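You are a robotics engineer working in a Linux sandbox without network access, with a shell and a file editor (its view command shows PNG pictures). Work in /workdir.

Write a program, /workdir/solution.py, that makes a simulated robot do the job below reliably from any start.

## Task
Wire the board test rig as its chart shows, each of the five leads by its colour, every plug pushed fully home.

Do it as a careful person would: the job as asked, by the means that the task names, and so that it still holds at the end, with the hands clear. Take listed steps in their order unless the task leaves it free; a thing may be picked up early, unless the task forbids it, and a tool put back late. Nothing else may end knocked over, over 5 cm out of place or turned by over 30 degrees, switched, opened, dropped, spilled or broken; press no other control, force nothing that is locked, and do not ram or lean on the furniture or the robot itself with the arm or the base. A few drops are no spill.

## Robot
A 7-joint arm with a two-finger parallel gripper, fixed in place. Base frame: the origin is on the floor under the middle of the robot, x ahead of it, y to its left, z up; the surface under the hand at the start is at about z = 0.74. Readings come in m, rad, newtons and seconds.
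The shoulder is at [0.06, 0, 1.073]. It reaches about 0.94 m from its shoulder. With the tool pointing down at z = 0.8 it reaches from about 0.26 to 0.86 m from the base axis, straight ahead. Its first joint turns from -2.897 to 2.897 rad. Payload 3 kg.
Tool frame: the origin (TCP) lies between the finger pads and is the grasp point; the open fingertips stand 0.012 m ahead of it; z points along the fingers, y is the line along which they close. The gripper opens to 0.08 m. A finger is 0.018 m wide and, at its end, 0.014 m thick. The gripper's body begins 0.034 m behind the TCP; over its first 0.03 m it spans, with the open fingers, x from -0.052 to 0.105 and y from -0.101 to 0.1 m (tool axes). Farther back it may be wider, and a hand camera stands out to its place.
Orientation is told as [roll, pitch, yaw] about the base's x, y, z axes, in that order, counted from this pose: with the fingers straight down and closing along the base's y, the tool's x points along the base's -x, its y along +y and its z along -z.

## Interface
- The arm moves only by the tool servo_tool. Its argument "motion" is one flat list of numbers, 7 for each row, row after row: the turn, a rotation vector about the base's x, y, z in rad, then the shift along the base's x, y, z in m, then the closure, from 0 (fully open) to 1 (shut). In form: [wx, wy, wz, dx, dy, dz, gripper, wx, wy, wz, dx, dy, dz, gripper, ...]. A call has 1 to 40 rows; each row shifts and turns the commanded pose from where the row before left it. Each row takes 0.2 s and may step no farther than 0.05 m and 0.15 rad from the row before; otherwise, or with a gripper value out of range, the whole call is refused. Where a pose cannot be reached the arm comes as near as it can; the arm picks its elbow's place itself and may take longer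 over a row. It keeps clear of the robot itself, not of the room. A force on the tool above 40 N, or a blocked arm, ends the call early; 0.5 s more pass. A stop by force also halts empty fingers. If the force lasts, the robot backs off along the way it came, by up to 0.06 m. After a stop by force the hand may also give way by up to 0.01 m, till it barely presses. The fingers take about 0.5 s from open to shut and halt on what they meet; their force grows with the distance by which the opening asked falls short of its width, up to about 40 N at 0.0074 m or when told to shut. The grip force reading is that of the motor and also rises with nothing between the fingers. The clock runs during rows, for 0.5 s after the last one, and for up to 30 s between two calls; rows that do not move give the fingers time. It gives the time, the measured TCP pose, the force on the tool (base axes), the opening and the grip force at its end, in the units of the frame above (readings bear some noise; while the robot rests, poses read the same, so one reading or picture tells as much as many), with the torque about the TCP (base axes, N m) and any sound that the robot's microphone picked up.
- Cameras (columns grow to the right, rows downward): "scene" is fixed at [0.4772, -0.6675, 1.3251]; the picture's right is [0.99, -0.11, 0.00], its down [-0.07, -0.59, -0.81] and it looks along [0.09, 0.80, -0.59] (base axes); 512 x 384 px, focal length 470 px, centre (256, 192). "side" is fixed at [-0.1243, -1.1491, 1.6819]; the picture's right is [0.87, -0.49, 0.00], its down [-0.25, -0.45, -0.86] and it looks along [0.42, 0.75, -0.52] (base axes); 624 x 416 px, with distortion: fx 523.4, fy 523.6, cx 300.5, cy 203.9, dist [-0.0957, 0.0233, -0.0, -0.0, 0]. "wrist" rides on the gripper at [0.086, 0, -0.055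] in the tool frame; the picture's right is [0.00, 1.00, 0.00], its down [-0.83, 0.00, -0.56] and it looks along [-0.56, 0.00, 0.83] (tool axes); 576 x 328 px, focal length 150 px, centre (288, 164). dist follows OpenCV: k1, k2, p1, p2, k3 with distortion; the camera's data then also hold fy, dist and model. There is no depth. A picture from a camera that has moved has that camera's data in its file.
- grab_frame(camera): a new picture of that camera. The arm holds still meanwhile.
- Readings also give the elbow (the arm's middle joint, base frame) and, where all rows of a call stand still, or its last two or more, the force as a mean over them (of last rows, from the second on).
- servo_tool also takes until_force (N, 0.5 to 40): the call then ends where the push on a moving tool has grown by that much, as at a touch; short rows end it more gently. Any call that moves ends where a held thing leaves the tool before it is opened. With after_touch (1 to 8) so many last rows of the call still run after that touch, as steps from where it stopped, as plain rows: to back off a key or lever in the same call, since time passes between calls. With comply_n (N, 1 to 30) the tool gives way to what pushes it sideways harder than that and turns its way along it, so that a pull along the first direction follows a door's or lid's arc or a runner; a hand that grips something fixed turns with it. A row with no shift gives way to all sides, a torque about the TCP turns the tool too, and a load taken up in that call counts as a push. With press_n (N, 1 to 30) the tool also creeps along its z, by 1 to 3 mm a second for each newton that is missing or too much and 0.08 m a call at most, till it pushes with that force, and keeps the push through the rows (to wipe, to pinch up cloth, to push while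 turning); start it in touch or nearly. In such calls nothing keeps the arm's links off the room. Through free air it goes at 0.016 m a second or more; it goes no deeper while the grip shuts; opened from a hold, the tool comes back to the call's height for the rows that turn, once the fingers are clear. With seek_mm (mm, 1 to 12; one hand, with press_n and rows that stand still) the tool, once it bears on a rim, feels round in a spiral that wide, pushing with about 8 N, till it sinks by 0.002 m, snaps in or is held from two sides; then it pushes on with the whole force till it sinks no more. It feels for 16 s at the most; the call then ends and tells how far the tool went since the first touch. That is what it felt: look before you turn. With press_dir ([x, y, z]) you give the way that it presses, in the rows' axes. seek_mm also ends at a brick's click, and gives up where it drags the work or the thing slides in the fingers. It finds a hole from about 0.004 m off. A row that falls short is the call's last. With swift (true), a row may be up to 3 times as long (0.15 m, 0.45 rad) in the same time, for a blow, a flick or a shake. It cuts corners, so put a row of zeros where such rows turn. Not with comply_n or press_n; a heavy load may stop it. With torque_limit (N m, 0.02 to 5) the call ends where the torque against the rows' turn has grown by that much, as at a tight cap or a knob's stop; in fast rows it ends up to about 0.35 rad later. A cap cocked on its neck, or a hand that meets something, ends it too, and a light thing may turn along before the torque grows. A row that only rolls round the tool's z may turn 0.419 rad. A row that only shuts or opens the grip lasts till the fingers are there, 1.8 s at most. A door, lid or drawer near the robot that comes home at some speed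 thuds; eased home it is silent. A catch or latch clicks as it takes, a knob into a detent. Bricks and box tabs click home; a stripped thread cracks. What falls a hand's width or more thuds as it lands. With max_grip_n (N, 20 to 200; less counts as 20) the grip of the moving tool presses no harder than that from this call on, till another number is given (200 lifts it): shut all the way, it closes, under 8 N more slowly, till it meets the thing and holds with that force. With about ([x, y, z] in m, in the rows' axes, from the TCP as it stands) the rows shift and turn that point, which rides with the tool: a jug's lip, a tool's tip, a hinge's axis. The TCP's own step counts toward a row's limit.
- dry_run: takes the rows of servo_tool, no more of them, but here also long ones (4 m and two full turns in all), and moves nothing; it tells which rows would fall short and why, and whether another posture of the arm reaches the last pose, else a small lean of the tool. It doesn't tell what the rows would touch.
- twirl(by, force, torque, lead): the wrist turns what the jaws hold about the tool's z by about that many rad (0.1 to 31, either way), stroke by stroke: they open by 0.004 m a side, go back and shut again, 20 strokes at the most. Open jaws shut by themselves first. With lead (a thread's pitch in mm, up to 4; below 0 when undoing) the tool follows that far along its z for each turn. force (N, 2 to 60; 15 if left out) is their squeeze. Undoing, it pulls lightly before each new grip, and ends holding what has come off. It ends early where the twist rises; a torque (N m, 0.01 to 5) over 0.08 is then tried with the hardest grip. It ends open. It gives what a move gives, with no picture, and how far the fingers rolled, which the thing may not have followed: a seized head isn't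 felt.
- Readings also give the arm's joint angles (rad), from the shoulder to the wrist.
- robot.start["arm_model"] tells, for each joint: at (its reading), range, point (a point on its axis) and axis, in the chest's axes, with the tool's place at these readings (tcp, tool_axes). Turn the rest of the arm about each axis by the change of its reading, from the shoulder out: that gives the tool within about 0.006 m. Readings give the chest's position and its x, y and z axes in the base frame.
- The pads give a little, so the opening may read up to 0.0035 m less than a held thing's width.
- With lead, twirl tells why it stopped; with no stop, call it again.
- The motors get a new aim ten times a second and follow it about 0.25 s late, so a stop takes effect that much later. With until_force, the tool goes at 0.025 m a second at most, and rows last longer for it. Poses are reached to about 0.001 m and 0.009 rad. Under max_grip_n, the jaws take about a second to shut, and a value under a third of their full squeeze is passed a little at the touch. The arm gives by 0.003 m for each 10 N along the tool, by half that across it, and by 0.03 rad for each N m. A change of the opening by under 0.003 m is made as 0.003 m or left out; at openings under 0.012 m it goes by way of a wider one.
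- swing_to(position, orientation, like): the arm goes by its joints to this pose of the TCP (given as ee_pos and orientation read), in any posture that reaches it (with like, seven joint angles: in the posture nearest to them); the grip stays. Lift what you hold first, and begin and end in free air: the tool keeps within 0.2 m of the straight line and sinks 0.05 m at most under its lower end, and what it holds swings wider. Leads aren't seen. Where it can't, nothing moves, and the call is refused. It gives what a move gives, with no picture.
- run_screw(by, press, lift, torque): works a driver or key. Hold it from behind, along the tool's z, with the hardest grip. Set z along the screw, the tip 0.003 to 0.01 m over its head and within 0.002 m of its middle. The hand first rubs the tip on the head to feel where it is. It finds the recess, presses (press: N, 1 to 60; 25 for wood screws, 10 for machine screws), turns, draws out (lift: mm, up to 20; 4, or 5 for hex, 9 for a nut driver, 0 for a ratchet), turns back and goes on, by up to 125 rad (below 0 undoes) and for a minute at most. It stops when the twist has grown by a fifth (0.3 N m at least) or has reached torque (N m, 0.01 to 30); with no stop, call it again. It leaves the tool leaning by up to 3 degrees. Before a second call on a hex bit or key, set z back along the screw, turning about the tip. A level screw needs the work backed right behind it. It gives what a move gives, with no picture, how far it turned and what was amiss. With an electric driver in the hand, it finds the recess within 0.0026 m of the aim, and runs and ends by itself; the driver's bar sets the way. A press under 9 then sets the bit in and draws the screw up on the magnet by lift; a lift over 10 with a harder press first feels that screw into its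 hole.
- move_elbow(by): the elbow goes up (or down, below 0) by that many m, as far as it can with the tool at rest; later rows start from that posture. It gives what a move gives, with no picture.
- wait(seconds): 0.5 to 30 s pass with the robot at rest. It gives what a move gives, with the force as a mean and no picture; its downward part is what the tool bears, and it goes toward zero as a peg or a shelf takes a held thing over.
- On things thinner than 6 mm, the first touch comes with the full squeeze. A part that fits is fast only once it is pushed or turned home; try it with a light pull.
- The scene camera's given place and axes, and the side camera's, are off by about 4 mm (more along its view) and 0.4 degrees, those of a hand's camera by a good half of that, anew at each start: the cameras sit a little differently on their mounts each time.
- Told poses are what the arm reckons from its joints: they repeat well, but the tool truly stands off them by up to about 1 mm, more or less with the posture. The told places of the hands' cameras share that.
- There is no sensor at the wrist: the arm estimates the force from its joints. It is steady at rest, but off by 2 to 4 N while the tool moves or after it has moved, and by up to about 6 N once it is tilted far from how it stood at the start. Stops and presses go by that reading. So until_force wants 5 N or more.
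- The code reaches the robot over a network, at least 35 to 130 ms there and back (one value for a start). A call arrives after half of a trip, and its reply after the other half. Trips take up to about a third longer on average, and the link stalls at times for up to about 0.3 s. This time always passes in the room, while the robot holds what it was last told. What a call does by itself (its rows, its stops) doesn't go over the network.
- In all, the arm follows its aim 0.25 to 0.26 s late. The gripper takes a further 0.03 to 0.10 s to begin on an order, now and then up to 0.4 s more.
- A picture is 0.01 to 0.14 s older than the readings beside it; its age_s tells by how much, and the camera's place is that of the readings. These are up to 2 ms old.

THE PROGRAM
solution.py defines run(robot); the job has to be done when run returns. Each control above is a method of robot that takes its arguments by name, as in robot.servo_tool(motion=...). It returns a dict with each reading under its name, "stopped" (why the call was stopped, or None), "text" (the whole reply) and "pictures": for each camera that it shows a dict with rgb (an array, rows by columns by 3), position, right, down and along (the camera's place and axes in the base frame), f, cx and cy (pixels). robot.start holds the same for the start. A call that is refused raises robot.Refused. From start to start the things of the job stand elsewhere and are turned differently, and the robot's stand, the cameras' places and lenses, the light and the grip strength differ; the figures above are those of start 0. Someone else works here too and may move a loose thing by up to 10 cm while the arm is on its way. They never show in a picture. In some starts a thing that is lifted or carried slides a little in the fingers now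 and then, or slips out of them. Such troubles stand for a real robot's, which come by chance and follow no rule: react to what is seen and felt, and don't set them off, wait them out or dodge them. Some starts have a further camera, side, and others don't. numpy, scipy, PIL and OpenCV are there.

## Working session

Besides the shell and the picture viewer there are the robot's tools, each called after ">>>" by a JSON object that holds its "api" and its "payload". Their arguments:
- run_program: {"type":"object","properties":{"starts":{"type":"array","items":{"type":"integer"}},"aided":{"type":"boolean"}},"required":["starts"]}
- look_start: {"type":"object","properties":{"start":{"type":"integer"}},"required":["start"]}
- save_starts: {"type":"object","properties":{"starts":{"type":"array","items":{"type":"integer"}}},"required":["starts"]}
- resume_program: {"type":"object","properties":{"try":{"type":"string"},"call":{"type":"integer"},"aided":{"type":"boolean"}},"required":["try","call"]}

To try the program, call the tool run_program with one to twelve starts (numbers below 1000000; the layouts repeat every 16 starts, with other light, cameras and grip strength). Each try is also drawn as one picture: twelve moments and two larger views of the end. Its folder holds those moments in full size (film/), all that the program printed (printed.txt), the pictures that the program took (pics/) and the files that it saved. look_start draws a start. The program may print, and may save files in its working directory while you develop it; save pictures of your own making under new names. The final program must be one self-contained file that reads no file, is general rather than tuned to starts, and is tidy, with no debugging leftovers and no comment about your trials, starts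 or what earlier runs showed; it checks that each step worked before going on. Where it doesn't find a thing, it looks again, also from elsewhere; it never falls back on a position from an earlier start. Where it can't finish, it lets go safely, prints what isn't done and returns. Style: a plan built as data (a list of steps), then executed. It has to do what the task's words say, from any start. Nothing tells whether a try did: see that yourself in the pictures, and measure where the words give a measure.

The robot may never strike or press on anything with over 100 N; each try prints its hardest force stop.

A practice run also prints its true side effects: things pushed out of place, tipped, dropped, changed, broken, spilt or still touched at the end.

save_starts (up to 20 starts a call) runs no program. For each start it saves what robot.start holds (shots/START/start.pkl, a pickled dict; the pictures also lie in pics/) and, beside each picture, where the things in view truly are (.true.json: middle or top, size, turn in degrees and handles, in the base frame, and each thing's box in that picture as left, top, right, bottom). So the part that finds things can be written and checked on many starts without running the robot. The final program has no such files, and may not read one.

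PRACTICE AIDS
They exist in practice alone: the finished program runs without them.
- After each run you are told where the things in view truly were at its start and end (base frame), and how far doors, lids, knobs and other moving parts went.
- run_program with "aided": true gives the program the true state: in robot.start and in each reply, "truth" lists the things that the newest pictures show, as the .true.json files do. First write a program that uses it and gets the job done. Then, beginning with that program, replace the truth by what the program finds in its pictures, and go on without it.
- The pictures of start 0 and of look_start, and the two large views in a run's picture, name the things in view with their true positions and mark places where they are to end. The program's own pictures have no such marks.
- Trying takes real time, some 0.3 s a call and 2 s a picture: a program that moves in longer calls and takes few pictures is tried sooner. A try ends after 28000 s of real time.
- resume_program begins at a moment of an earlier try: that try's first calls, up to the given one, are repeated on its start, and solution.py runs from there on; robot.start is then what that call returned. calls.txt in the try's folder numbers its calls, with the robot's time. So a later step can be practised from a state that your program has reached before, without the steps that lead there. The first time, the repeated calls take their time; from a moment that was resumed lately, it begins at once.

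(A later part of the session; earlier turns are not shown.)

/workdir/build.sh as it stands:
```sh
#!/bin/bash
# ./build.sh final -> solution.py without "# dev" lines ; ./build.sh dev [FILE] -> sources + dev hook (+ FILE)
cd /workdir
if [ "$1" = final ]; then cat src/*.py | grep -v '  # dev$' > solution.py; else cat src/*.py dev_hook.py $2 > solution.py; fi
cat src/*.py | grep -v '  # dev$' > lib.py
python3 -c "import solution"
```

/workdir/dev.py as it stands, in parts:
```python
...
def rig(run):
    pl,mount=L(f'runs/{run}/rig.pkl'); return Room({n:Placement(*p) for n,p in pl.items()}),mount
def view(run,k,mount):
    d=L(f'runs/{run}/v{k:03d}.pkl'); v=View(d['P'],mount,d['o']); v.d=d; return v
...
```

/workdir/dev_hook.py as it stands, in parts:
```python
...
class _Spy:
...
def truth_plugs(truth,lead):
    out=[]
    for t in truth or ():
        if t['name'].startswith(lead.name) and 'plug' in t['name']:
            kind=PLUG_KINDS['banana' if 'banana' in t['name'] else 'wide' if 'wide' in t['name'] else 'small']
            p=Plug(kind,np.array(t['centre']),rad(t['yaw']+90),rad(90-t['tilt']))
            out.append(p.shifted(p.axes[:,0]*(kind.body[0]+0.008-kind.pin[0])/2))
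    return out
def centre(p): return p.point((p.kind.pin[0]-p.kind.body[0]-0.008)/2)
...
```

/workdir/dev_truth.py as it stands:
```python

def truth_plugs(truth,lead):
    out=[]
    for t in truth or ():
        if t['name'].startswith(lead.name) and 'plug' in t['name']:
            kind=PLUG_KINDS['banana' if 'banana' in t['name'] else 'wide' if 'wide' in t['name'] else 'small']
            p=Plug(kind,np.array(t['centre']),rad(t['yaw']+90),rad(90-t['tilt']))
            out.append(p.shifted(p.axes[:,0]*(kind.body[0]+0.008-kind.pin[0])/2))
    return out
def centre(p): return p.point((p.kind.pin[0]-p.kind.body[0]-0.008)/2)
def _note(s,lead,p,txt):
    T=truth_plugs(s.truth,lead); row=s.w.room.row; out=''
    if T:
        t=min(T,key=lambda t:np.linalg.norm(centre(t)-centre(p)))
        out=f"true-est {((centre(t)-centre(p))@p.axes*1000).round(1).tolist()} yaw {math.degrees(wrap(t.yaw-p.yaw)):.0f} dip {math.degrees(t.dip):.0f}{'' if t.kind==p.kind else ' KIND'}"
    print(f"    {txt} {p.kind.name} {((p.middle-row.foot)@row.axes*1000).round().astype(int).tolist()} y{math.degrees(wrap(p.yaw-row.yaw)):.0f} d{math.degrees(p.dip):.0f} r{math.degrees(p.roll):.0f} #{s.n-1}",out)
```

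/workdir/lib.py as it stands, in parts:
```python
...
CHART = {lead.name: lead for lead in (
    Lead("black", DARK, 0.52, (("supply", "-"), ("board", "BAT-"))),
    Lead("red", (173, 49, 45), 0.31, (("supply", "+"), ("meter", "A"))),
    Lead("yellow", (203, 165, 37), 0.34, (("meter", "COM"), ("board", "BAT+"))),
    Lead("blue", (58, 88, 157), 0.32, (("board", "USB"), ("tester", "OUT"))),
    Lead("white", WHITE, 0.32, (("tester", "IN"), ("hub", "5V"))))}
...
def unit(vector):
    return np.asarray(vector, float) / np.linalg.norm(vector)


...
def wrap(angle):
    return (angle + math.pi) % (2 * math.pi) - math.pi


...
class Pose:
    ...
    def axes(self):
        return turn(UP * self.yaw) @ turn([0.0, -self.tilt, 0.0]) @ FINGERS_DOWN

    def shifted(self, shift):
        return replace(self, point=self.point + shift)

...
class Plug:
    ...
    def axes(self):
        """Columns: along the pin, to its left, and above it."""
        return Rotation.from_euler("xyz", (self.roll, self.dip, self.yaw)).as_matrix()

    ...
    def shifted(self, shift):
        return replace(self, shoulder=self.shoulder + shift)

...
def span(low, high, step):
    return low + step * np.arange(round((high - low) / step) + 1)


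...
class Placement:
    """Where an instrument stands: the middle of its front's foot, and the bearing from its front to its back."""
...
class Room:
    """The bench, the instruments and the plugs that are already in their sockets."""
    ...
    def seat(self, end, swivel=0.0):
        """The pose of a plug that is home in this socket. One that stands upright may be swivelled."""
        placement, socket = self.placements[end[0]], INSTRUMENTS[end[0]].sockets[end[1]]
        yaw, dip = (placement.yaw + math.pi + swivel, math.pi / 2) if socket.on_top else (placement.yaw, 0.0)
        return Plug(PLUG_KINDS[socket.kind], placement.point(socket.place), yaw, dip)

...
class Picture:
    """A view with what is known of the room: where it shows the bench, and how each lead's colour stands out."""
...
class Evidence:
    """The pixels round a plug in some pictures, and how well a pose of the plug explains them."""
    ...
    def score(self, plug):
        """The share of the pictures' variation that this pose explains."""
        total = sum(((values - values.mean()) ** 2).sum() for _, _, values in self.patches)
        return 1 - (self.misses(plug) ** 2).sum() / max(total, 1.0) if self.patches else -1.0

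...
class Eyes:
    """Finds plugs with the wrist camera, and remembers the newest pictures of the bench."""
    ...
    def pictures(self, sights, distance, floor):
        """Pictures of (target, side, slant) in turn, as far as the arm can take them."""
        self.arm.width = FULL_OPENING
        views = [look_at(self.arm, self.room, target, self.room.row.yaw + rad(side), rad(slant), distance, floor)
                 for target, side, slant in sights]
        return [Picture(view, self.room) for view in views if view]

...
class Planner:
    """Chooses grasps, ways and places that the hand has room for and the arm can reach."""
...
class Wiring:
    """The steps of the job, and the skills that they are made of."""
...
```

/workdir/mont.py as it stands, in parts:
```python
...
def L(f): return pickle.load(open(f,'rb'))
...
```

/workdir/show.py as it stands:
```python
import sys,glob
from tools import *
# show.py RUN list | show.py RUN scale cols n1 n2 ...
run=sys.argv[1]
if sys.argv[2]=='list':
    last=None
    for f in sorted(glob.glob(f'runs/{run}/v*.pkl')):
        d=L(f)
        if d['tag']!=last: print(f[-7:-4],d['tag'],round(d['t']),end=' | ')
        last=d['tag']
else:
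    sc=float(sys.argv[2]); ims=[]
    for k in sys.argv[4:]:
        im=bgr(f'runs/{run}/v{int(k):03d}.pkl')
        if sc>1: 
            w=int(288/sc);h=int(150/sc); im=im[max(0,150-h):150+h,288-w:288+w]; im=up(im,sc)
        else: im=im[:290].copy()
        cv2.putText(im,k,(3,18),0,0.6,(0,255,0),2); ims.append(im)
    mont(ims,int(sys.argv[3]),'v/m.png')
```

```bash
cd /workdir; cat > pl.sh <<'E'
#!/bin/bash
# short log: ./pl.sh RUN [grep -v pattern]
cut -c1-150 runs/$1/printed.txt | grep -v "${2:-^    seated\|^    touch 0\.\|^    refit\|^\. }" | sed 's/true-est//; s/banana/b/; s/  */ /g'
E
chmod +x pl.sh; ./pl.sh 015_start9 | head -210
```

```text
survey 0.0
RIG [0.6666 0.1396 0.74 ] -0.1
connect black 0 86.4
 find 0.88 b [-85, -40, 6] y-96 d0 r0 #25 [0.3, -0.3, 0.4] yaw -0 dip 0
 find 0.88 b [-43, -44, 6] y-91 d0 r0 #25 [0.8, -0.6, 0.4] yaw 0 dip 0
 try False 0 0
 try False 0 0
 try False 0 0
 try False 0 0
 shift grasp b 0.0 1 0 [14. 0. 7.65]
 grip 0.0112 32.1
 aside [-150. 210. 6.] 0
 find 0.89 b [-43, -43, 6] y-91 d0 r0 #33 [0.2, -0.4, 0.4] yaw -0 dip 0
 try False 0 0
 try False 0 0
 shift grasp b 0.0 5 0 [5. 0. 7.65]
 grip 0.0112 31.6
 aside [-120. 180. 6.] 0
 find 0.87 b [-120, 180, 6] y-95 d0 r0 #41 [0.7, -1.0, 0.4] yaw 1 dip 3
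 find 0.76 b [-167, 206, 6] y-122 d6 r-14 #41 [1.4, -0.8, 0.7] yaw 1 dip 0
 try True 0 0
 grip 0.0115 31.8
 in hand 0.0112 ('supply', '-') swivel -0 b [-30, 188, 26] y-0 d-0 r0 #43 [-0.7, 1.0, 0.4] yaw 0 dip 1
 push -2.8:0 0.3:1 2.1:2 4.1:5 7.0:6 8.2:8 9.4:15 13.5:12 13.6:20 13.6:24 | side [ 0.2 -0.4] [-10. 4.]
set_aside black (-150, 290, 0) 303.1
 find 0.75 b [-168, 205, 7] y-125 d8 r-12 #52 [1.5, -0.2, -0.2] yaw -2 dip 0
 shift grasp b 0.0 30 20 [ 1.2767 0. 11.1112]
 grip 0.0112 32.0
 aside [-210. 240. 6.] 0
connect blue 0 1 358.2
 find 0.92 small [-18, -367, 4] y108 d0 r0 #60 [1.6, -0.4, 0.3] yaw 1 dip 0
 find 0.94 wide [-58, -381, 4] y109 d0 r0 #60 [1.2, -0.6, -0.2] yaw 0 dip 0
 try True 0 0
 grip 0.012 32.6
 in hand 0.0123 ('board', 'USB') swivel -0 small [-24, -202, 13] y0 d-0 r0 #62 [0.4, 0.9, 0.9] yaw 1 dip -1
 push -2.4:0 -0.8:2 0.6:7 3.1:13 6.3:11 6.4:18 6.5:25 | side [-0.2 -1. ] [1. 5.]
 find 0.93 wide [-104, -182, 4] y91 d0 r0 #72 [0.8, 0.7, -0.2] yaw 0 dip 0
 try True 0 0
 grip 0.0151 32.3
 in hand 0.0151 ('tester', 'OUT') swivel -0 wide [-19, -303, 13] y0 d0 r0 #74 [-0.8, 1.0, 0.6] yaw 1 dip 0
 push -2.9:0 -0.2:1 2.1:4 3.1:9 5.1:13 9.3:8 9.7:17 9.8:24 | side [-0.2 -0.8] [2. 5.]
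connect white 0 1 518.3
 find 0.88 wide [-157, -291, 4] y78 d0 r0 #84 [0.5, 0.5, -0.2] yaw 0 dip 0
 find 0.82 small [-115, -298, 4] y79 d0 r0 #84 [0.3, 0.7, 0.3] yaw -0 dip 0
 try True 256 0
 try True 268 0
 try True 228 0
 try True 248 0
 try True 173 0
 try True 164 0
 try True 172 0
 try True 150 0
 shift grasp cable 0.03 62 180 [-8. 0. 7.1]
 grip 0.0028 31.7
 aside [-240. -360. 2.] 0
 find 0.83 small [-115, -297, 4] y78 d0 r0 #91 [0.1, 0.6, 0.3] yaw 1 dip 0
 try True 276 0
 try True 277 0
 try True 246 0
 try True 261 0
 shift grasp cable 0.035 64 180 [-8. 0. 7.1]
 grip 0.0028 32.0
 aside [-180. -390. 2.] 0
 find 0.85 small [-169, -350, 4] y74 d0 r0 #98 [0.3, 0.1, 0.3] yaw 0 dip 0
 try True 0 0
 grip 0.012 31.8
 in hand 0.0123 ('tester', 'IN') swivel -0 small [-16, -347, 13] y0 d-0 r0 #100 [0.2, 0.6, -0.0] yaw -0 dip 0
 push -3.6:0 -0.3:0 1.1:5 2.6:9 5.7:8 7.2:15 7.3:24 | side [-0.2 -0.2] [3. 5.]
 find 0.89 wide [-241, -312, 4] y129 d0 r0 #110 [0.4, -0.7, -0.2] yaw -1 dip 0
 try True 0 0
 grip 0.0151 32.2
 in hand 0.0151 ('hub', '5V') swivel -0 wide [-19, -426, 14] y0 d-0 r0 #112 [-0.8, 1.3, 0.2] yaw -0 dip 0
 push -2.5:0 0.1:-1 2.1:4 3.0:9 5.0:13 9.4:8 9.6:19 9.7:23 | side [-0.3 -0.7] [4. 6.]
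connect red 0 801.8
 find 0.92 b [-201, 290, 6] y-173 d0 r0 #122 [1.4, -0.0, 0.4] yaw 0 dip 2
 find 0.95 b [-165, 233, 6] y-125 d0 r0 #122 [0.7, -0.9, 0.4] yaw -0 dip 0
 try True 0 0
 grip 0.0112 31.9
 in hand 0.0115 ('supply', '+') swivel -0 b [-30, 112, 26] y0 d0 r0 #124 [0.5, 0.6, 0.8] yaw -1 dip 0
 push -3.8:0 -0.7:-0 1.5:1 3.9:4 7.4:3 8.3:7 9.2:12 13.7:11 13.7:18 13.8:22 | side [ 0.3 -0.5] [-4. 0.]
connect red 1 887.3
 find 0.94 b [-198, 269, 9] y131 d7 r27 #134 [2.6, 0.2, -0.5] yaw -1 dip 5
 try True 32 0
 try True 90 0
 shift grasp b 0.0 23 160 [-8.6053 0. 17.2904]
 grip 0.0112 31.7
 aside [-150. 60. 6.] 0
 find 0.93 b [-163, 64, 6] y176 d0 r0 #142 [1.5, -0.3, 1.4] yaw -1 dip 0
 try False 0 0
 try False 0 0
 shift grasp b 0.0 1 0 [14. 0. 7.65]
 grip 0.0112 31.9
 aside [-150. 30. 6.] -30
 find 0.94 b [-139, 22, 6] y-155 d0 r0 #150 [1.0, -0.3, 1.4] yaw 1 dip 1
 try False 0 0
 try False 0 0
 shift grasp b 0.0 1 0 [14. 0. 7.65]
 grip 0.0112 31.9
 aside [-150. 30. 6.] -60
 find 0.94 b [-135, 14, 6] y-147 d0 r0 #158 [1.1, -0.5, 1.4] yaw 0 dip 2
 try False 0 0
 try False 0 0
 shift grasp b 0.0 1 0 [14. 0. 7.65]
 grip 0.0112 31.9
 aside [-150. 30. 6.] -60
 find 0.96 b [-111, 14, 8] y-135 d4 r-8 #166 [0.7, -0.1, -0.3] yaw -0 dip 3
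 try False 0 0
 try False 0 0
 shift grasp b 0.0 1 0 [14. 0. 7.65]
 grip 0.0112 31.9
 aside [-150. 30. 6.] 30
connect ['red', 1]: the plug does not stay where it can be taken
connect red 1 1186.2
 find 0.96 b [-139, 30, 8] y-149 d6 r-2 #174 [0.5, 0.1, -0.4] yaw -0 dip 4
 try False 0 0
 try False 0 0
 shift grasp b 0.0 1 0 [14. 0. 7.65]
 grip 0.0112 31.8
 aside [-150. 30. 6.] -60
 find 0.96 b [-140, 20, 8] y-150 d4 r-3 #182 [0.4, -0.3, -0.4] yaw -0 dip 2
 try False 0 0
 try False 0 0
 shift grasp b 0.0 3 0 [22. 0. 7.65]
 grip 0.0112 32.0
 aside [-150. 30. 6.] -60
 find 0.96 b [-139, 10, 7] y-148 d4 r-2 #190 [0.3, -0.4, -0.1] yaw 0 dip 2
 try False 0 1
 try False 0 0
 shift grasp b 0.0 1 0 [14. 0. 7.65]
 grip 0.0112 32.0
 aside [-150. 30. 6.] -60
 find 0.96 b [-118, 11, 8] y-135 d5 r-9 #198 [0.9, -0.5, -0.5] yaw 0 dip 3
 try False 0 1
 try False 0 1
 shift grasp b 0.0 1 0 [14. 0. 7.65]
 grip 0.0112 31.9
 aside [-150. 30. 6.] 30
 find 0.96 b [-141, 32, 8] y-149 d6 r-1 #206 [0.6, -0.7, -0.7] yaw -0 dip 5
 try False 0 0
 try False 0 0
 shift grasp b 0.0 3 0 [22. 0. 7.65]
 grip 0.0112 32.2
 aside [-150. 30. 6.] -60
connect ['red', 1]: the plug does not stay where it can be taken
connect red 1 1474.2
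 find 0.96 b [-137, 19, 7] y-148 d5 r-3 #214 [0.2, -0.4, -0.3] yaw 0 dip 3
 try False 0 1
 try False 0 1
 shift grasp b 0.0 5 0 [5. 0. 7.65]
 grip 0.0112 31.6
 aside [-150. 30. 6.] -60
 find 0.96 b [-144, 30, 7] y-155 d3 r-4 #222 [1.1, -0.4, -0.3] yaw -0 dip 2
 try False 0 2
 try False 0 1
 shift grasp b 0.0 5 0 [5. 0. 7.65]
 grip 0.0112 32.0
 aside [-150. 30. 6.] -60
 find 0.96 b [-135, 29, 7] y-152 d4 r-4 #230 [0.8, -0.2, -0.2] yaw -0 dip 2
 try False 0 0
 try False 0 0
 shift grasp b 0.0 3 0 [22. 0. 7.65]
 grip 0.0112 31.9
 aside [-150. 30. 6.] -60
 find 0.95 b [-119, 6, 8] y-139 d4 r-10 #238 [0.2, -0.1, -0.7] yaw -0 dip 2
 try False 0 1
 try False 0 1
 shift grasp b 0.0 5 0 [5. 0. 7.65]
 [stop] 1686.2 stopped in row 7: the force on the tool passed its limit at 40 N (the readings are from af
 grip 0.0112 32.0
 aside [-150. 30. 6.] 30
 find 0.96 b [-136, 35, 7] y-146 d6 r-2 #246 [0.4, -0.9, -0.1] yaw 0 dip 4
 try False 0 1
 try False 0 0
 shift grasp b 0.0 10 0 [22. 0. 10.95]
 grip 0.0112 31.4
 aside [-150. 30. 6.] -60
connect ['red', 1]: the plug does not stay where it can be taken
connect red 1 1767.7
 find 0.94 b [-149, 21, 6] y-157 d0 r0 #254 [1.3, -1.2, 1.4] yaw 1 dip 1
 try False 0 1
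 try False 0 2
 shift grasp b 0.0 5 0 [5. 0. 7.65]
 grip 0.0112 32.3
 aside [-150. 30. 6.] -60
 find 0.94 b [-136, 28, 6] y-153 d0 r0 #262 [1.0, -0.8, 1.4] yaw -0 dip 1
 try False 0 1
 try False 0 1
 shift grasp b 0.0 13 0 [ 5. 0. 10.95]
 grip 0.0112 32.2
 aside [-150. 30. 6.] -60
 find 0.96 b [-139, 24, 7] y-153 d3 r-4 #270 [0.4, -0.3, -0.1] yaw -0 dip 1
 try False 0 1
 try False 0 1
 shift grasp b 0.0 8 20 [ 8.6053 0. 17.2904]
 grip 0.0112 31.9
 aside [-150. 30. 6.] -60
 find 0.94 b [-155, 30, 6] y-166 d0 r0 #278 [1.2, -0.2, 1.4] yaw 0 dip 0
 try False 0 0
 try False 0 0
 shift grasp b 0.0 3 0 [22. 0. 7.65]
 grip 0.0112 32.0
 aside [-150. 0. 6.] -30
 find 0.96 b [-90, -1, 8] y-123 d5 r-7 #286 [1.0, -0.7, -0.8] yaw -0 dip 4
 try False 0 0
 try False 0 0
 shift grasp b 0.0 1 0 [14. 0. 7.65]
 grip 0.0112 32.0
 aside [-150. 30. 6.] 30
connect ['red', 1]: the plug does not stay where it can be taken
connect yellow 1 2065.5
```

View /workdir/runs/015_start9/film.png

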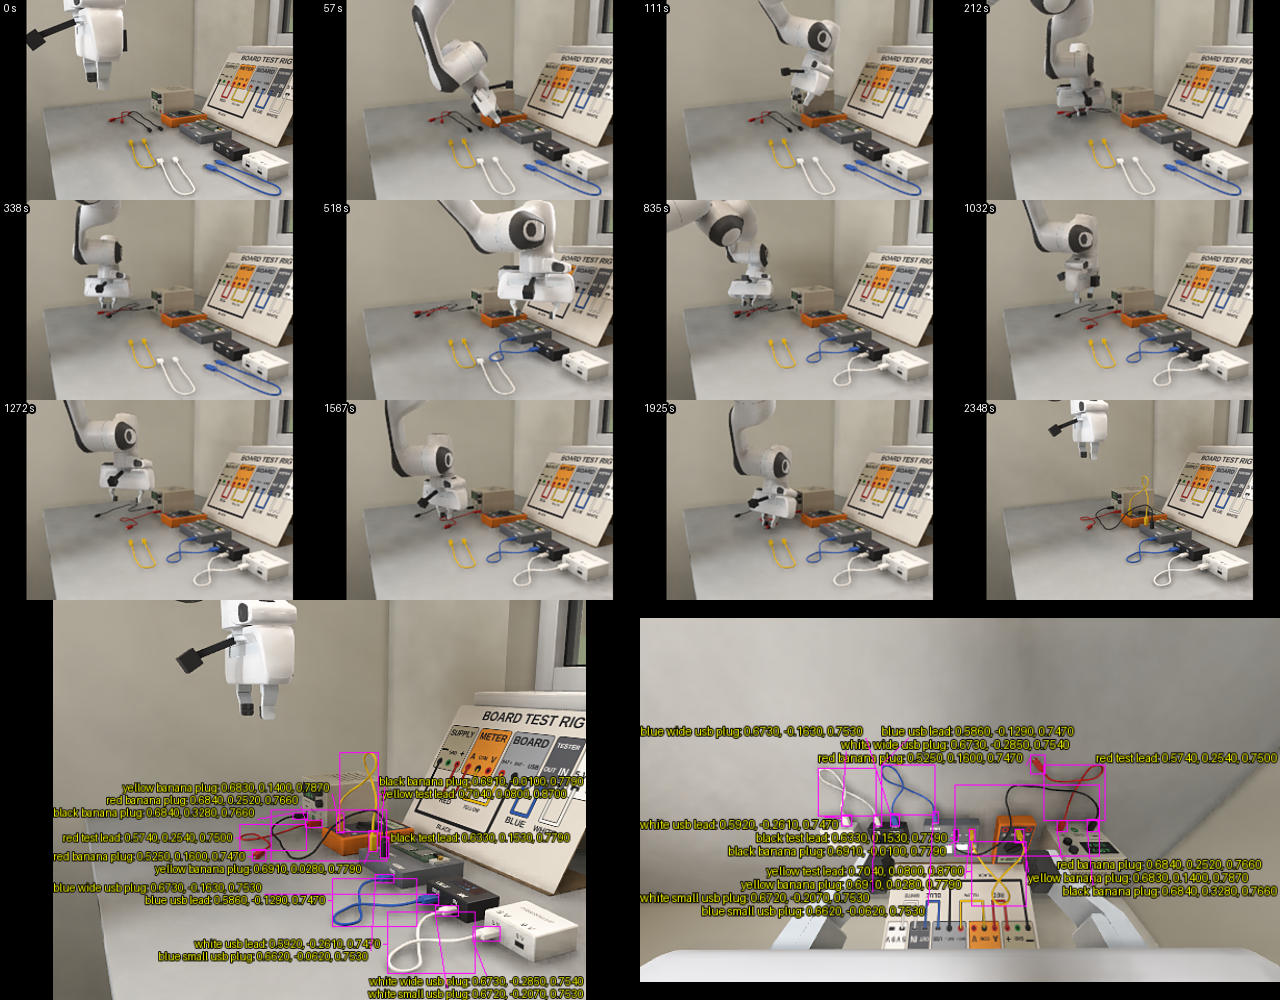

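```bash
cd /workdir; grep -n -B4 -A3 "1686" runs/015_start9/calls.txt | cut -c1-330; grep -B3 -A3 "stop\]" runs/015_start9/printed.txt | cut -c1-200; ./pl.sh 015_start0 | grep -v "try\|grip\|find" | head -50
```

```text
1457-1457 1682.1 s servo_tool
1458-1458 1682.8 s servo_tool
1459-1459 1683.6 s servo_tool
1460-1460 1684.4 s servo_tool
1461:1461 1686.2 s servo_tool
1462-1462 1687.0 s servo_tool
1463-1463 1687.7 s servo_tool
1464-1464 1688.5 s servo_tool
--
1682-1682 1942.7 s servo_tool
1683-1683 1942.8 s grab_frame
1684-1684 1942.9 s dry_run
1685-1685 1945.4 s servo_tool
1686:1686 1946.2 s servo_tool
1687-1687 1946.2 s grab_frame
1688-1688 1946.3 s dry_run
1689-1689 1948.9 s servo_tool
      try False 0 1
    shift grasp banana 0.0 5 0 [5.   0.   7.65]
    refit 0.87 0.92 banana [-119, 6, 7] y-139 d5 r-12 #239 true-est [0.3, -0.4, -0.3] yaw -0 dip 2
    [stop] 1686.2 stopped in row 7: the force on the tool passed its limit at 40 N (the readings are from af
    touch 0.6
    grip 0.0112 32.0
    aside [-150.   30.    6.] 30
survey 0.0
RIG [0.6661 0.1902 0.7399] -0.0
connect black 0 84.5
 shift grasp b 0.0 1 0 [14. 0. 7.65]
 aside [-150. 30. 6.] 0
 in hand 0.0112 ('supply', '-') swivel -0 b [-30, 189, 26] y-0 d-0 r0 #35 [1.3, 0.2, 1.1] yaw 0 dip -2
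 push -3.4:0 -0.5:4 1.7:5 4.1:7 6.8:7 8.4:11 9.3:14 13.5:13 13.5:19 13.6:23 | side [ 0.2 -1.4] [-7. 1.]
set_aside black (-150, 290, 0) 235.7
 shift grasp cable 0.09 87 0 [8. 0. 7.1]
 aside [-150. 210. 2.] 60
connect blue 0 1 299.0
 in hand 0.0122 ('board', 'USB') swivel -0 small [-26, -201, 13] y0 d0 r0 #53 [1.1, 0.2, 0.4] yaw 1 dip 0
 push -2.9:0 -0.8:2 0.6:9 2.1:12 5.9:8 6.0:20 6.1:25 | side [ 0.3 -0.7] [-2. 6.]
 in hand 0.0151 ('tester', 'OUT') swivel -0 wide [-18, -302, 13] y-0 d-0 r0 #65 [0.5, 0.1, 0.9] yaw 0 dip 0
 push -2.3:0 -0.1:1 2.2:4 3.8:7 5.0:14 9.2:13 9.3:21 9.4:24 | side [ 0.1 -0.6] [-1. 8.]
connect white 0 1 454.6
 in hand 0.012 ('tester', 'IN') swivel -0 small [-15, -347, 13] y0 d0 r0 #77 [1.0, -0.1, 0.9] yaw 1 dip 0
 push -3.1:0 -0.7:-2 1.0:6 2.5:9 6.4:9 6.7:16 6.8:24 | side [ 0.3 -0.6] [4. 2.]
 in hand 0.0151 ('hub', '5V') swivel -0 wide [-18, -425, 14] y1 d-0 r0 #89 [-0.8, 0.1, -0.1] yaw 0 dip 0
 push -2.7:0 0.1:1 2.2:6 4.1:9 5.4:15 9.6:10 10.0:18 10.1:23 | side [-0.4 -0.5] [3. 3.]
connect red 0 619.0
 in hand 0.0112 ('supply', '+') swivel -0 b [-29, 111, 26] y-0 d0 r0 #101 [0.9, -0.2, 1.1] yaw -1 dip 0
 push -2.7:0 0.2:2 2.1:4 4.1:7 7.3:7 8.7:12 9.7:17 13.5:12 13.5:19 13.5:24 | side [ 0.2 -0.9] [-5. 2.]
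connect red 1 706.3
 shift grasp b 0.0 1 0 [14. 0. 7.65]
 aside [-150. 30. 6.] 30
 in hand 0.0112 ('meter', 'A') swivel 0 b [18, 28, 79] y-180 d90 r0 #121 [0.8, -0.6, 0.6] yaw 1 dip 89
 push -3.3:0 0.2:0 2.1:3 4.3:5 7.5:6 8.6:9 9.3:16 13.6:12 13.6:19 13.6:22 | side [-0.1 -0.3] [0. 2.]
connect yellow 1 851.9
 touch -0.1
 in hand 0.0112 ('board', 'BAT+') swivel -0 b [25, -111, 72] y180 d90 r0 #133 [0.9, 0.0, -0.0] yaw -1 dip 89
 push -2.6:0 -0.6:-1 2.0:2 4.2:6 7.4:4 8.6:12 9.8:14 13.7:11 13.8:19 13.8:21 | side [ 0.1 -0.2] [ 3. -2.]
connect yellow 0 941.9
 in hand 0.0112 ('meter', 'COM') swivel 45 b [17, 1, 80] y-135 d90 r0 #145 [1.0, 0.7, -1.0] yaw 87 dip 85
 push -2.7:0 -0.1:0 1.3:5 3.5:5 6.6:5 6.7:10 7.0:15 8.2:22 9.3:24 13.8:20 13.9:23 | side [-0.3 1.1] [ 1. -0.]
connect black 0 1 1028.8
 shift grasp cable 0.08 83 0 [8. 0. 7.1]
 aside [-180. -60. 2.] 150
 in hand 0.0112 ('board', 'BAT-') swivel -0 b [25, -152, 72] y180 d90 r0 #164 [0.5, 0.3, 0.9] yaw 90 dip 89
 push -3.8:0 -0.2:0 2.1:2 3.8:6 7.4:5 8.2:10 9.7:14 14.1:11 14.2:18 14.2:23 | side [-0. -0.3] [2. 2.]
stand_clear 1189.3
All ten plugs are home.
END 1198.7 
```

```bash
cd /workdir; for r in 015_start0 015_start9; do grep -A9 "connect yellow 0" runs/$r/printed.txt | cut -c1-160; done; python3 show.py 015_start0 list | tr '|' '\n' | grep "hand\|check" | tr '\n' '|'; python3 show.py 015_start0 2.5 4 35 53 65 77 89 101 121 133 145 164 143 144
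```

```text
connect yellow 0 941.9
    find 0.95 banana [-83, -133, 10] y152 d14 r4 #143 true-est [1.5, 0.7, 0.3] yaw 34 dip 11
      try True 0 0
    refit 0.98 0.96 banana [-83, -133, 10] y153 d14 r18 #144 true-est [1.2, 0.5, -0.1] yaw 33 dip 11
    grip 0.0112 40.2
    in hand 0.0112 ('meter', 'COM') swivel 45 banana [17, 1, 80] y-135 d90 r0 #145 true-est [1.0, 0.7, -1.0] yaw 87 dip 85
    push -2.7:0 -0.1:0 1.3:5 3.5:5 6.6:5 6.7:10 7.0:15 8.2:22 9.3:24 13.8:20 13.9:23 | side [-0.3  1.1] [ 1. -0.]
    seated banana [17, 0, 50] y-135 d90 r0 #148 true-est [0.4, 0.0, 0.2] yaw 89 dip 89
connect black 0 1 1028.8
    find 0.90 banana [-82, 38, 6] y-83 d0 r0 #155 true-est [1.3, -0.2, 0.4] yaw 0 dip 0
connect yellow 0 2153.3
    find 0.96 banana [-89, -163, 10] y165 d13 r10 #306 true-est [0.5, -0.1, 0.7] yaw 24 dip 11
      try True 0 0
    refit 0.98 0.97 banana [-89, -163, 10] y165 d13 r24 #307 true-est [0.3, -0.3, 0.5] yaw 24 dip 11
    grip 0.0112 31.8
    in hand 0.0112 ('meter', 'COM') swivel 0 banana [16, 0, 80] y-180 d90 r0 #308 true-est [0.2, -1.1, -1.0] yaw 92 dip 85
    push -3.1:0 0.3:1 2.1:2 4.3:6 7.8:6 7.8:12 8.3:18 8.7:24 10.0:28 10.5:30 15.4:20 15.4:24 | side [-0.   1.5] [5. 5.]
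    seated banana [17, 0, 50] y-180 d90 r0 #311 true-est [0.5, -0.4, 0.6] yaw 90 dip 89
connect black 0 1 2240.0
    find 0.87 banana [-211, 237, 6] y-137 d0 r0 #318 true-est [1.2, -0.1, 0.4] yaw 0 dip 0
 035 hand black 204 | 036 check black 230 | 053 hand blue 349 | 054 check blue 366 | 065 hand blue 429 | 066 check blue 446 | 077 hand white 509 | 078 check white 526 | 089 hand white 593 | 090 check white 610 | 101 hand red 674 | 102 check red 698 | 121 hand red 824 | 122 check red 843 | 133 hand yellow 914 | 134 check yellow 933 | 145 hand yellow 999 | 146 check yellow 1020 | 164 hand black 1161 | 165 check black 1181 |
```

View /workdir/v/m.png

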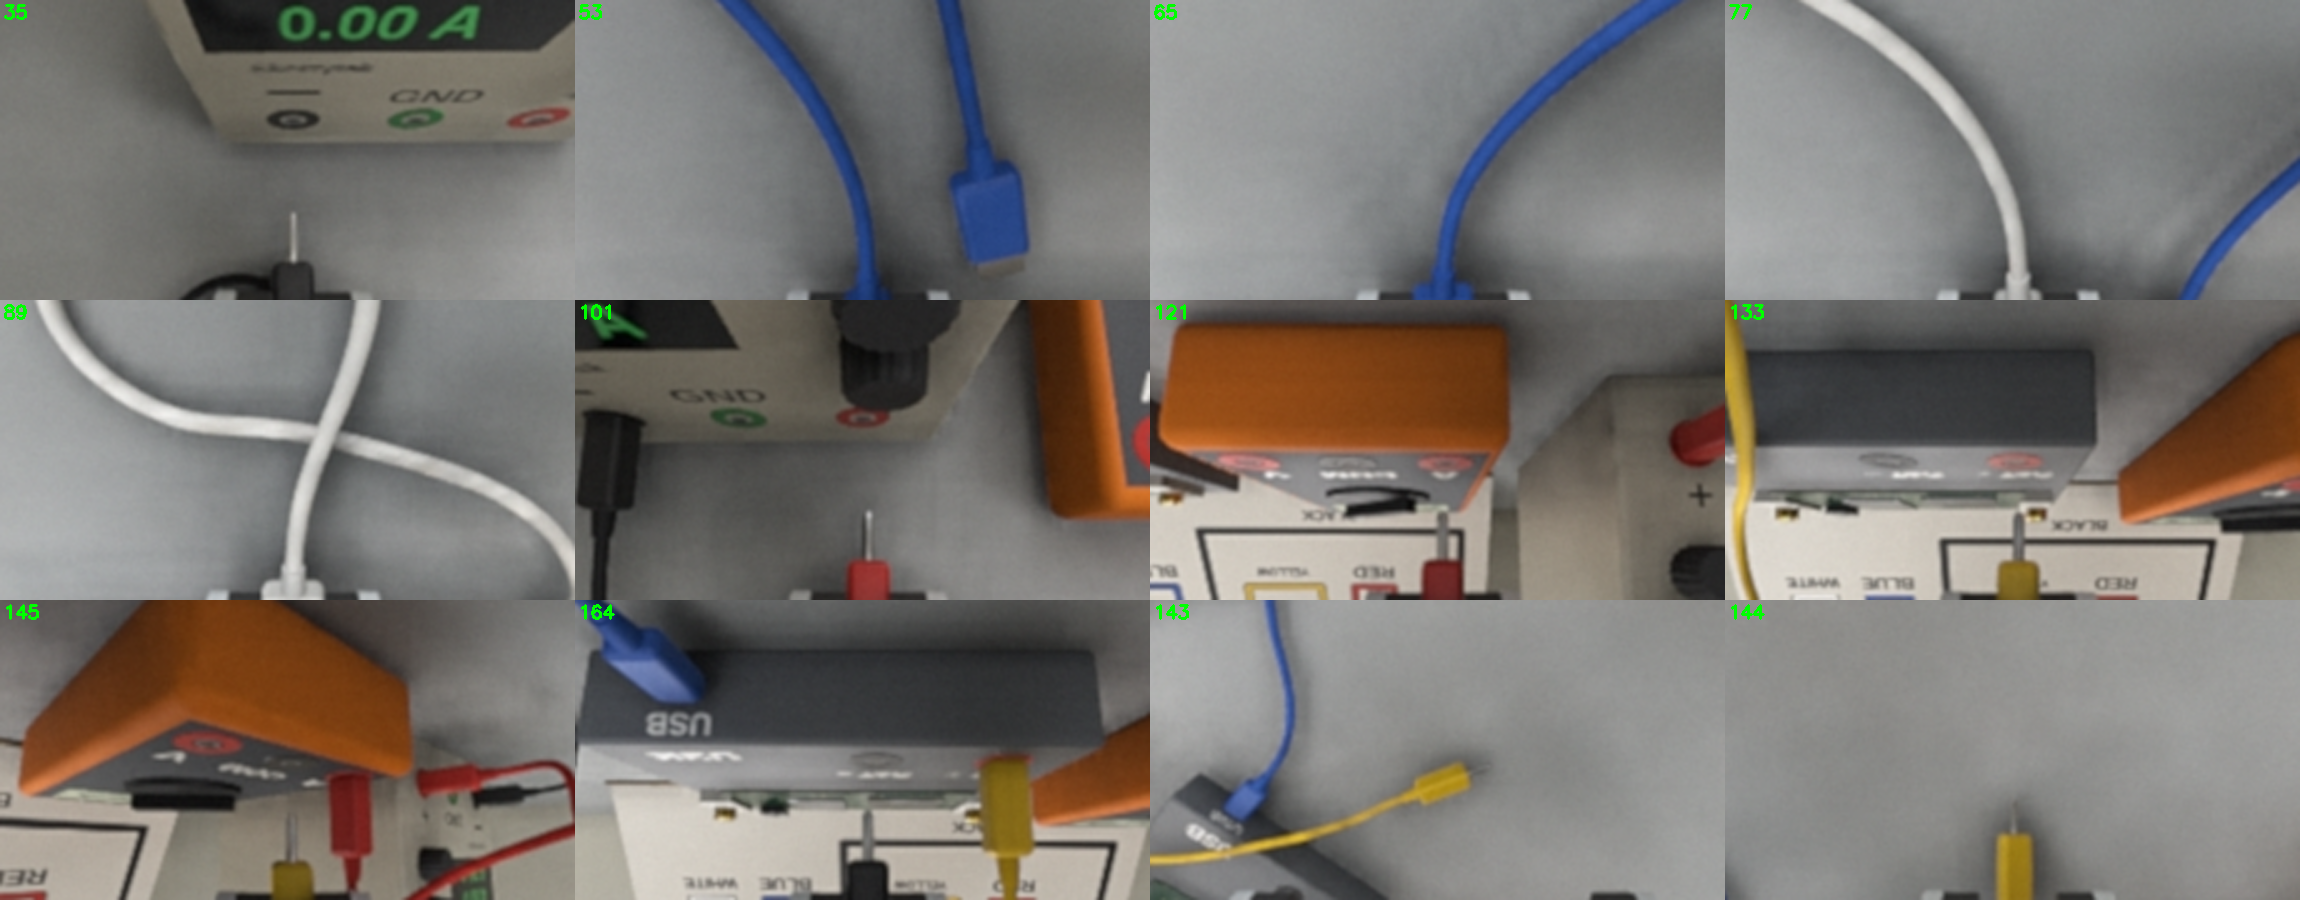

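```bash
cd /workdir; cat >> dev.py <<'E'
def groups(run,prefix):
    out=[];last=None
    for f in sorted(glob.glob(f'runs/{run}/v*.pkl')):
        t=L(f)['tag']
        if t.startswith(prefix):
            if t!=last: out.append((t.split()[1],[]))
            out[-1][1].append(int(f[-7:-4]))
        last=t
    return out
def seats_true(room,truth):
    out={}
    for lead in CHART.values():
        for t in truth_plugs(truth,lead.name and lead):
            for end in lead.ends:
                s=room.seat(end)
                if np.linalg.norm(centre(t)-centre(s))<0.008:
                    out[end]=(lead,room.seat(end,wrap(4*(t.yaw-s.yaw))/4) if s.dip>0 else s,(centre(s)-centre(t))@s.axes[:,0])
    return out
E
cat > t_ck.py <<'E'
from dev import *
import sys
for run in sys.argv[1:]:
    room,mount=rig(run); done=set(); 
    for name,ks in groups(run,'check'):
        vs=[view(run,k,mount) for k in ks]; ps=[Picture(v,room) for v in vs]
        S=seats_true(room,vs[1].d['truth']); 
        v=vs[1]; end=max(S,key=lambda e:unit(S[e][1].middle-v.place)@v.axes[2]); lead,seat,_=S[end]
        res=[]
        near=sorted([(l,e) for l in CHART.values() for e in l.ends if e not in S],key=lambda le:np.linalg.norm(room.seat(le[1]).middle-seat.middle))[:1]
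        for l,s,e in [(lead,seat,end)]+[(l,room.seat(e),e) for l,e in near]:
            ax=s.axes[:,0]; ev=Evidence(ps,l,s.shifted(-ax*0.003),0.012)
            outs=span(-0.006,0.012,0.0005); sc=np.array([ev.score(s.shifted(-ax*o)) for o in outs])
            res.append(f"{l.name} {e[1]} n{len(ev.patches)} out {outs[sc.argmax()]*1000:.1f} s {sc.max():.2f} ({sc[12]:.2f} {sc[21]:.2f})")
        print(run[-6:],ks[0],' | absent: '.join(res))
E
python3 t_ck.py 015_start0 015_start9; python3 show.py 015_start0 3 6 36 37 38 78 79 80 90 91 92 122 123 124 146 147 148 165 166 167
```

```text
start0 36 black - n2 out -1.0 s 0.81 (0.80 0.70) | absent: red + n2 out -6.0 s -4.62 (-4.95 -5.28)
start0 54 blue USB n3 out 0.0 s 0.90 (0.90 0.78) | absent: black BAT- n0 out -6.0 s -1.00 (-1.00 -1.00)
start0 66 blue OUT n3 out 0.0 s 0.91 (0.91 0.78) | absent: white IN n3 out 12.0 s -6.07 (-6.98 -6.57)
start0 78 white IN n3 out 1.5 s 0.85 (0.83 0.82) | absent: white 5V n3 out 12.0 s -5.92 (-6.91 -6.46)
start0 90 white 5V n3 out 2.5 s 0.88 (0.85 0.85) | absent: black BAT- n0 out -6.0 s -1.00 (-1.00 -1.00)
start0 102 red + n3 out -0.5 s 0.91 (0.91 0.74) | absent: red A n3 out -6.0 s -0.07 (-0.34 -0.55)
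start0 122 red A n3 out -3.5 s 0.55 (0.53 0.43) | absent: yellow COM n3 out -6.0 s -130.37 (-135.65 -139.77)
start0 134 yellow BAT+ n3 out 2.5 s 0.81 (0.79 0.79) | absent: black BAT- n0 out -6.0 s -1.00 (-1.00 -1.00)
start0 146 yellow COM n3 out 1.5 s 0.78 (0.78 0.76) | absent: black BAT- n0 out -6.0 s -1.00 (-1.00 -1.00)
start0 165 black BAT- n0 out -6.0 s -1.00 (-1.00 -1.00)
start9 44 black - n2 out -0.5 s 0.80 (0.80 0.69) | absent: red + n2 out -6.0 s -2.89 (-3.11 -3.39)
start9 63 blue USB n3 out 0.5 s 0.89 (0.89 0.78) | absent: black BAT- n0 out -6.0 s -1.00 (-1.00 -1.00)
start9 75 blue OUT n3 out 0.5 s 0.91 (0.91 0.79) | absent: white IN n3 out 12.0 s -3.68 (-4.57 -4.19)
start9 101 white IN n3 out 2.0 s 0.80 (0.78 0.78) | absent: white 5V n3 out 12.0 s -4.52 (-5.64 -5.17)
start9 113 white 5V n3 out 2.5 s 0.82 (0.80 0.79) | absent: black BAT- n0 out -6.0 s -1.00 (-1.00 -1.00)
start9 125 red + n3 out 0.0 s 0.91 (0.91 0.78) | absent: red A n3 out -6.0 s 0.05 (-0.20 -0.42)
start9 297 yellow BAT+ n3 out 2.0 s 0.79 (0.78 0.77) | absent: black BAT- n0 out -6.0 s -1.00 (-1.00 -1.00)
start9 309 yellow COM n3 out 0.0 s 0.73 (0.73 0.68) | absent: red A n3 out -6.0 s 0.25 (-0.07 -0.32)
start9 321 black BAT- n0 out -6.0 s -1.00 (-1.00 -1.00) | absent: red A n2 out -6.0 s 0.19 (-0.16 -0.34)
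```

View /workdir/v/m.png

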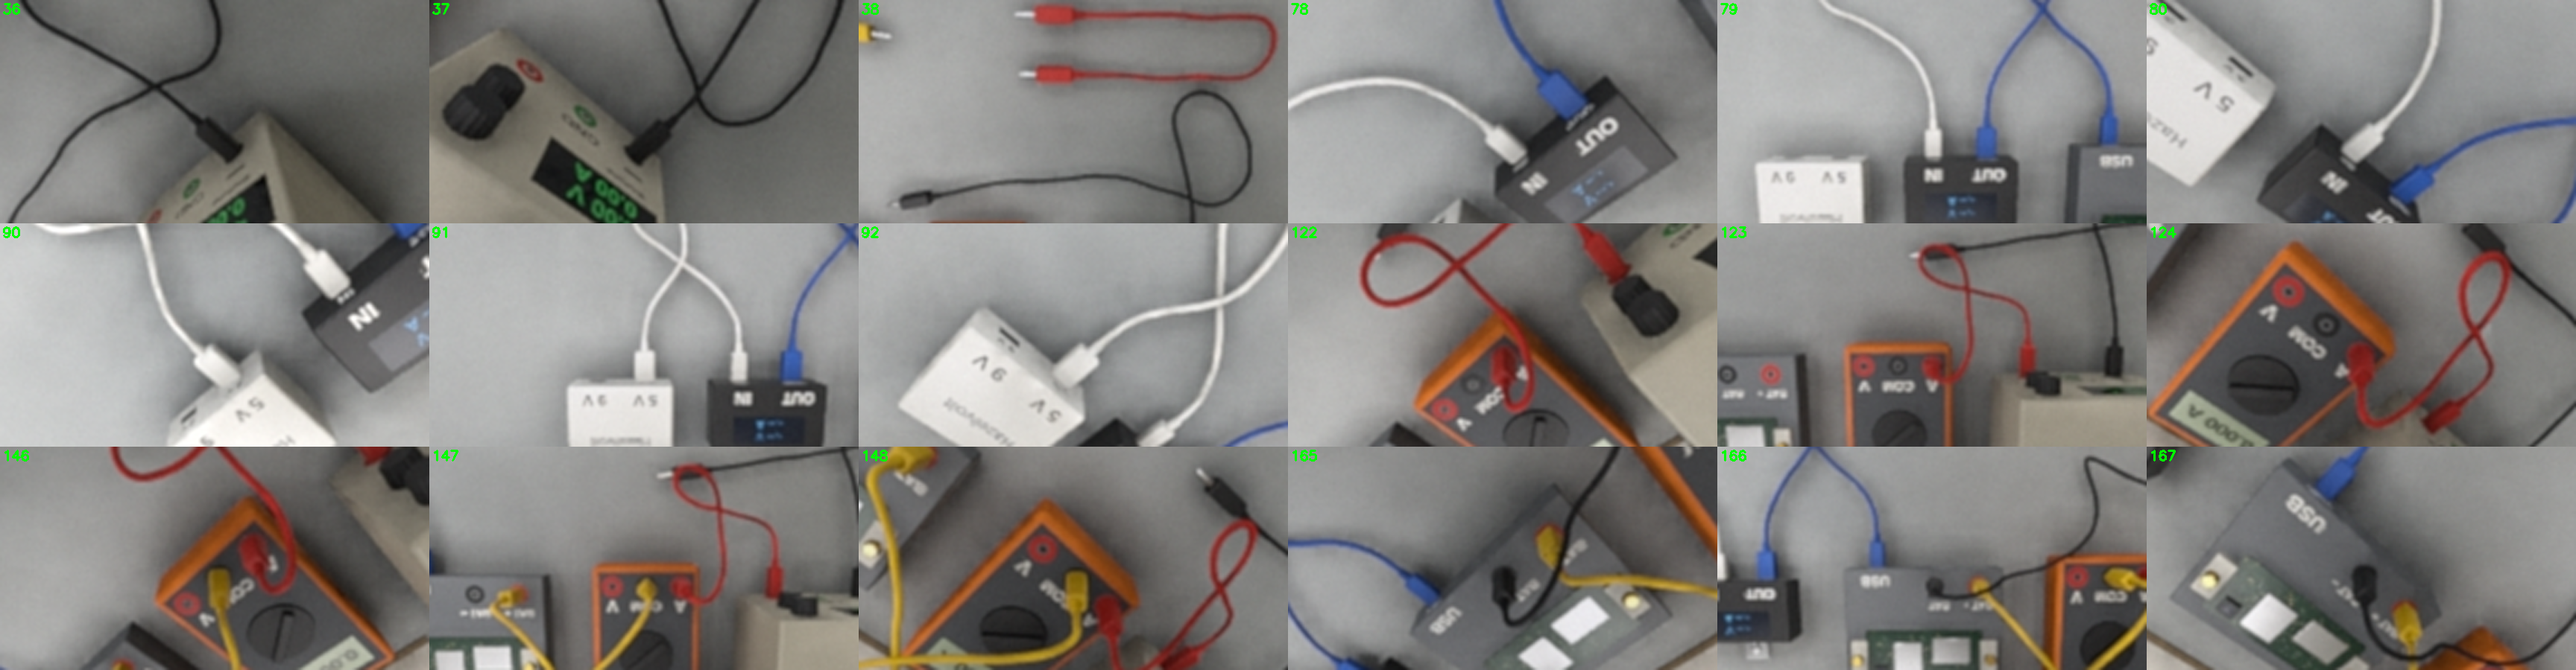

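```bash
cd /workdir; cat > mkres.py <<'E'
# mkres.py RUN : prints code that rebuilds a Wiring with that run's rig (for resume_program experiments)
import sys
from tools import *
pl,mount=L(f'runs/{sys.argv[1]}/rig.pkl')
print("def make_job(robot):\n    robot=_Spy(robot); job=robot.w=Wiring(robot)")
print("    job.room=Room({"+", ".join(f"{n!r}:Placement(np.array({p[0].tolist()}),{float(p[1])})" for n,p in pl.items())+"})")
print(f"    job.arm.mount=np.array({mount.tolist()})")
print("    job.eyes=Eyes(job.arm,job.room); job.planner=Planner(job.arm,job.room,job.eyes)")
print("    _pk.dump(({n:(p.foot,p.yaw) for n,p in job.room.placements.items()},job.arm.mount),open('rig.pkl','wb'))")
print("    return job")
E
python3 mkres.py 015_start0 > exp.py; cat >> exp.py <<'E'
def run(robot):
    job=make_job(robot); r=job.arm.robot
    for lead in CHART.values():
        for end in lead.ends: job.room.seated[end]=job.room.seat(end)
    for end in (('meter','A'),('board','BAT-')):
        r.tag='check '+end[1]
        job.eyes.pictures([(job.room.seat(end).middle+job.room.row.axes[:,1]*(-0.014 if end[1]=='A' else 0.019),s,sl) for s,sl in ((-30,62),(0,62),(30,62))],0.16,0.12)
        print(r.n)
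    for end in (('supply','GND'),('board','USB'),('tester','IN'),('hub','5V')):
        r.tag='check '+end[1]
        job.eyes.pictures([(job.room.seat(end).middle,s,sl) for s,sl in ((-30,25),(0,10),(30,25))],0.17,0.12)
        print(r.n)
    print('.'+' '*1500+'.')
E
./build.sh dev exp.py; tail -2 runs/015_start0/calls.txt
```

```text
1035 1193.3 s servo_tool
1036 1198.7 s swing_to
```

>>> {"api": "resume_program", "payload": {"try": "015_start0", "call": 1035, "aided": true}}

```text
start 0: the program ran to its end; ended at 1268 s after 72 calls; force stops 0; side effects: none; picture: runs/016_start0/film.png
truly, at the start (base frame, m): red test lead middle [0.512, 0.359, 0.743]; red banana plug middle [0.489, 0.262, 0.746], turned 179.0 degrees; red banana plug middle [0.531, 0.261, 0.746], turned 179.0 degrees; yellow test lead middle [0.467, 0.023, 0.743]; yellow banana plug middle [0.458, 0.128, 0.746], turned -7.0 degrees; yellow banana plug middle [0.5, 0.123, 0.746], turned -7.0 degrees; black test lead middle [0.59, 0.277, 0.742]; black banana plug middle [0.601, 0.125, 0.746], turned -168.0 degrees; black banana plug middle [0.642, 0.134, 0.746], turned -168.0 degrees; white usb lead middle [0.462, -0.226, 0.742]; white wide usb plug middle [0.474, -0.129, 0.744], turned -20.0 degrees; white small usb plug middle [0.514, -0.144, 0.744], turned -20.0 degrees; blue usb lead middle [0.569, -0.185, 0.742]; blue wide usb plug middle [0.583, -0.085, 0.744], turned -20.0 degrees; blue small usb plug middle [0.622, -0.099, 0.744], turned -20.0 degrees
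truly, at the end (base frame, m): red test lead middle [0.635, 0.248, 0.799]; red banana plug middle [0.684, 0.302, 0.766], turned -90.0 degrees; red banana plug middle [0.683, 0.219, 0.787], turned 91.0 degrees; yellow test lead middle [0.735, 0.136, 0.835]; yellow banana plug middle [0.683, 0.19, 0.787], turned -136.0 degrees; yellow banana plug middle [0.691, 0.078, 0.779], turned 90.0 degrees; black test lead middle [0.638, 0.202, 0.779]; black banana plug middle [0.684, 0.378, 0.766], turned -90.0 degrees; black banana plug middle [0.691, 0.04, 0.779], turned -180.0 degrees; white usb lead middle [0.59, -0.208, 0.747]; white wide usb plug middle [0.673, -0.235, 0.754], turned -90.0 degrees; white small usb plug middle [0.672, -0.157, 0.753], turned -90.0 degrees; blue usb lead middle [0.579, -0.066, 0.747]; blue wide usb plug middle [0.673, -0.113, 0.753], turned -90.0 degrees; blue small usb plug middle [0.662, -0.012, 0.753], turned -90.0 degrees
3
6
9
12
15
18
.                                                                                                                                                                                                                                                                                                                                                                                                                                                                                                                                                                                                                                                                                                                                                                                                                                                                                                                                                                                                                                                                                                                                                                                                                                                                                                                                                                                                                                                                       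                                                                                     .
```

```bash
cd /workdir; python3 show.py 016_start0 2 3 0 1 2 3 4 5 6 7 8 12 13 14; python3 -c "
import cv2; im=cv2.imread('v/m.png'); cv2.imwrite('v/m.png',cv2.resize(im,None,fx=0.8,fy=0.8,interpolation=cv2.INTER_AREA))"
```

```text
(no output)
```

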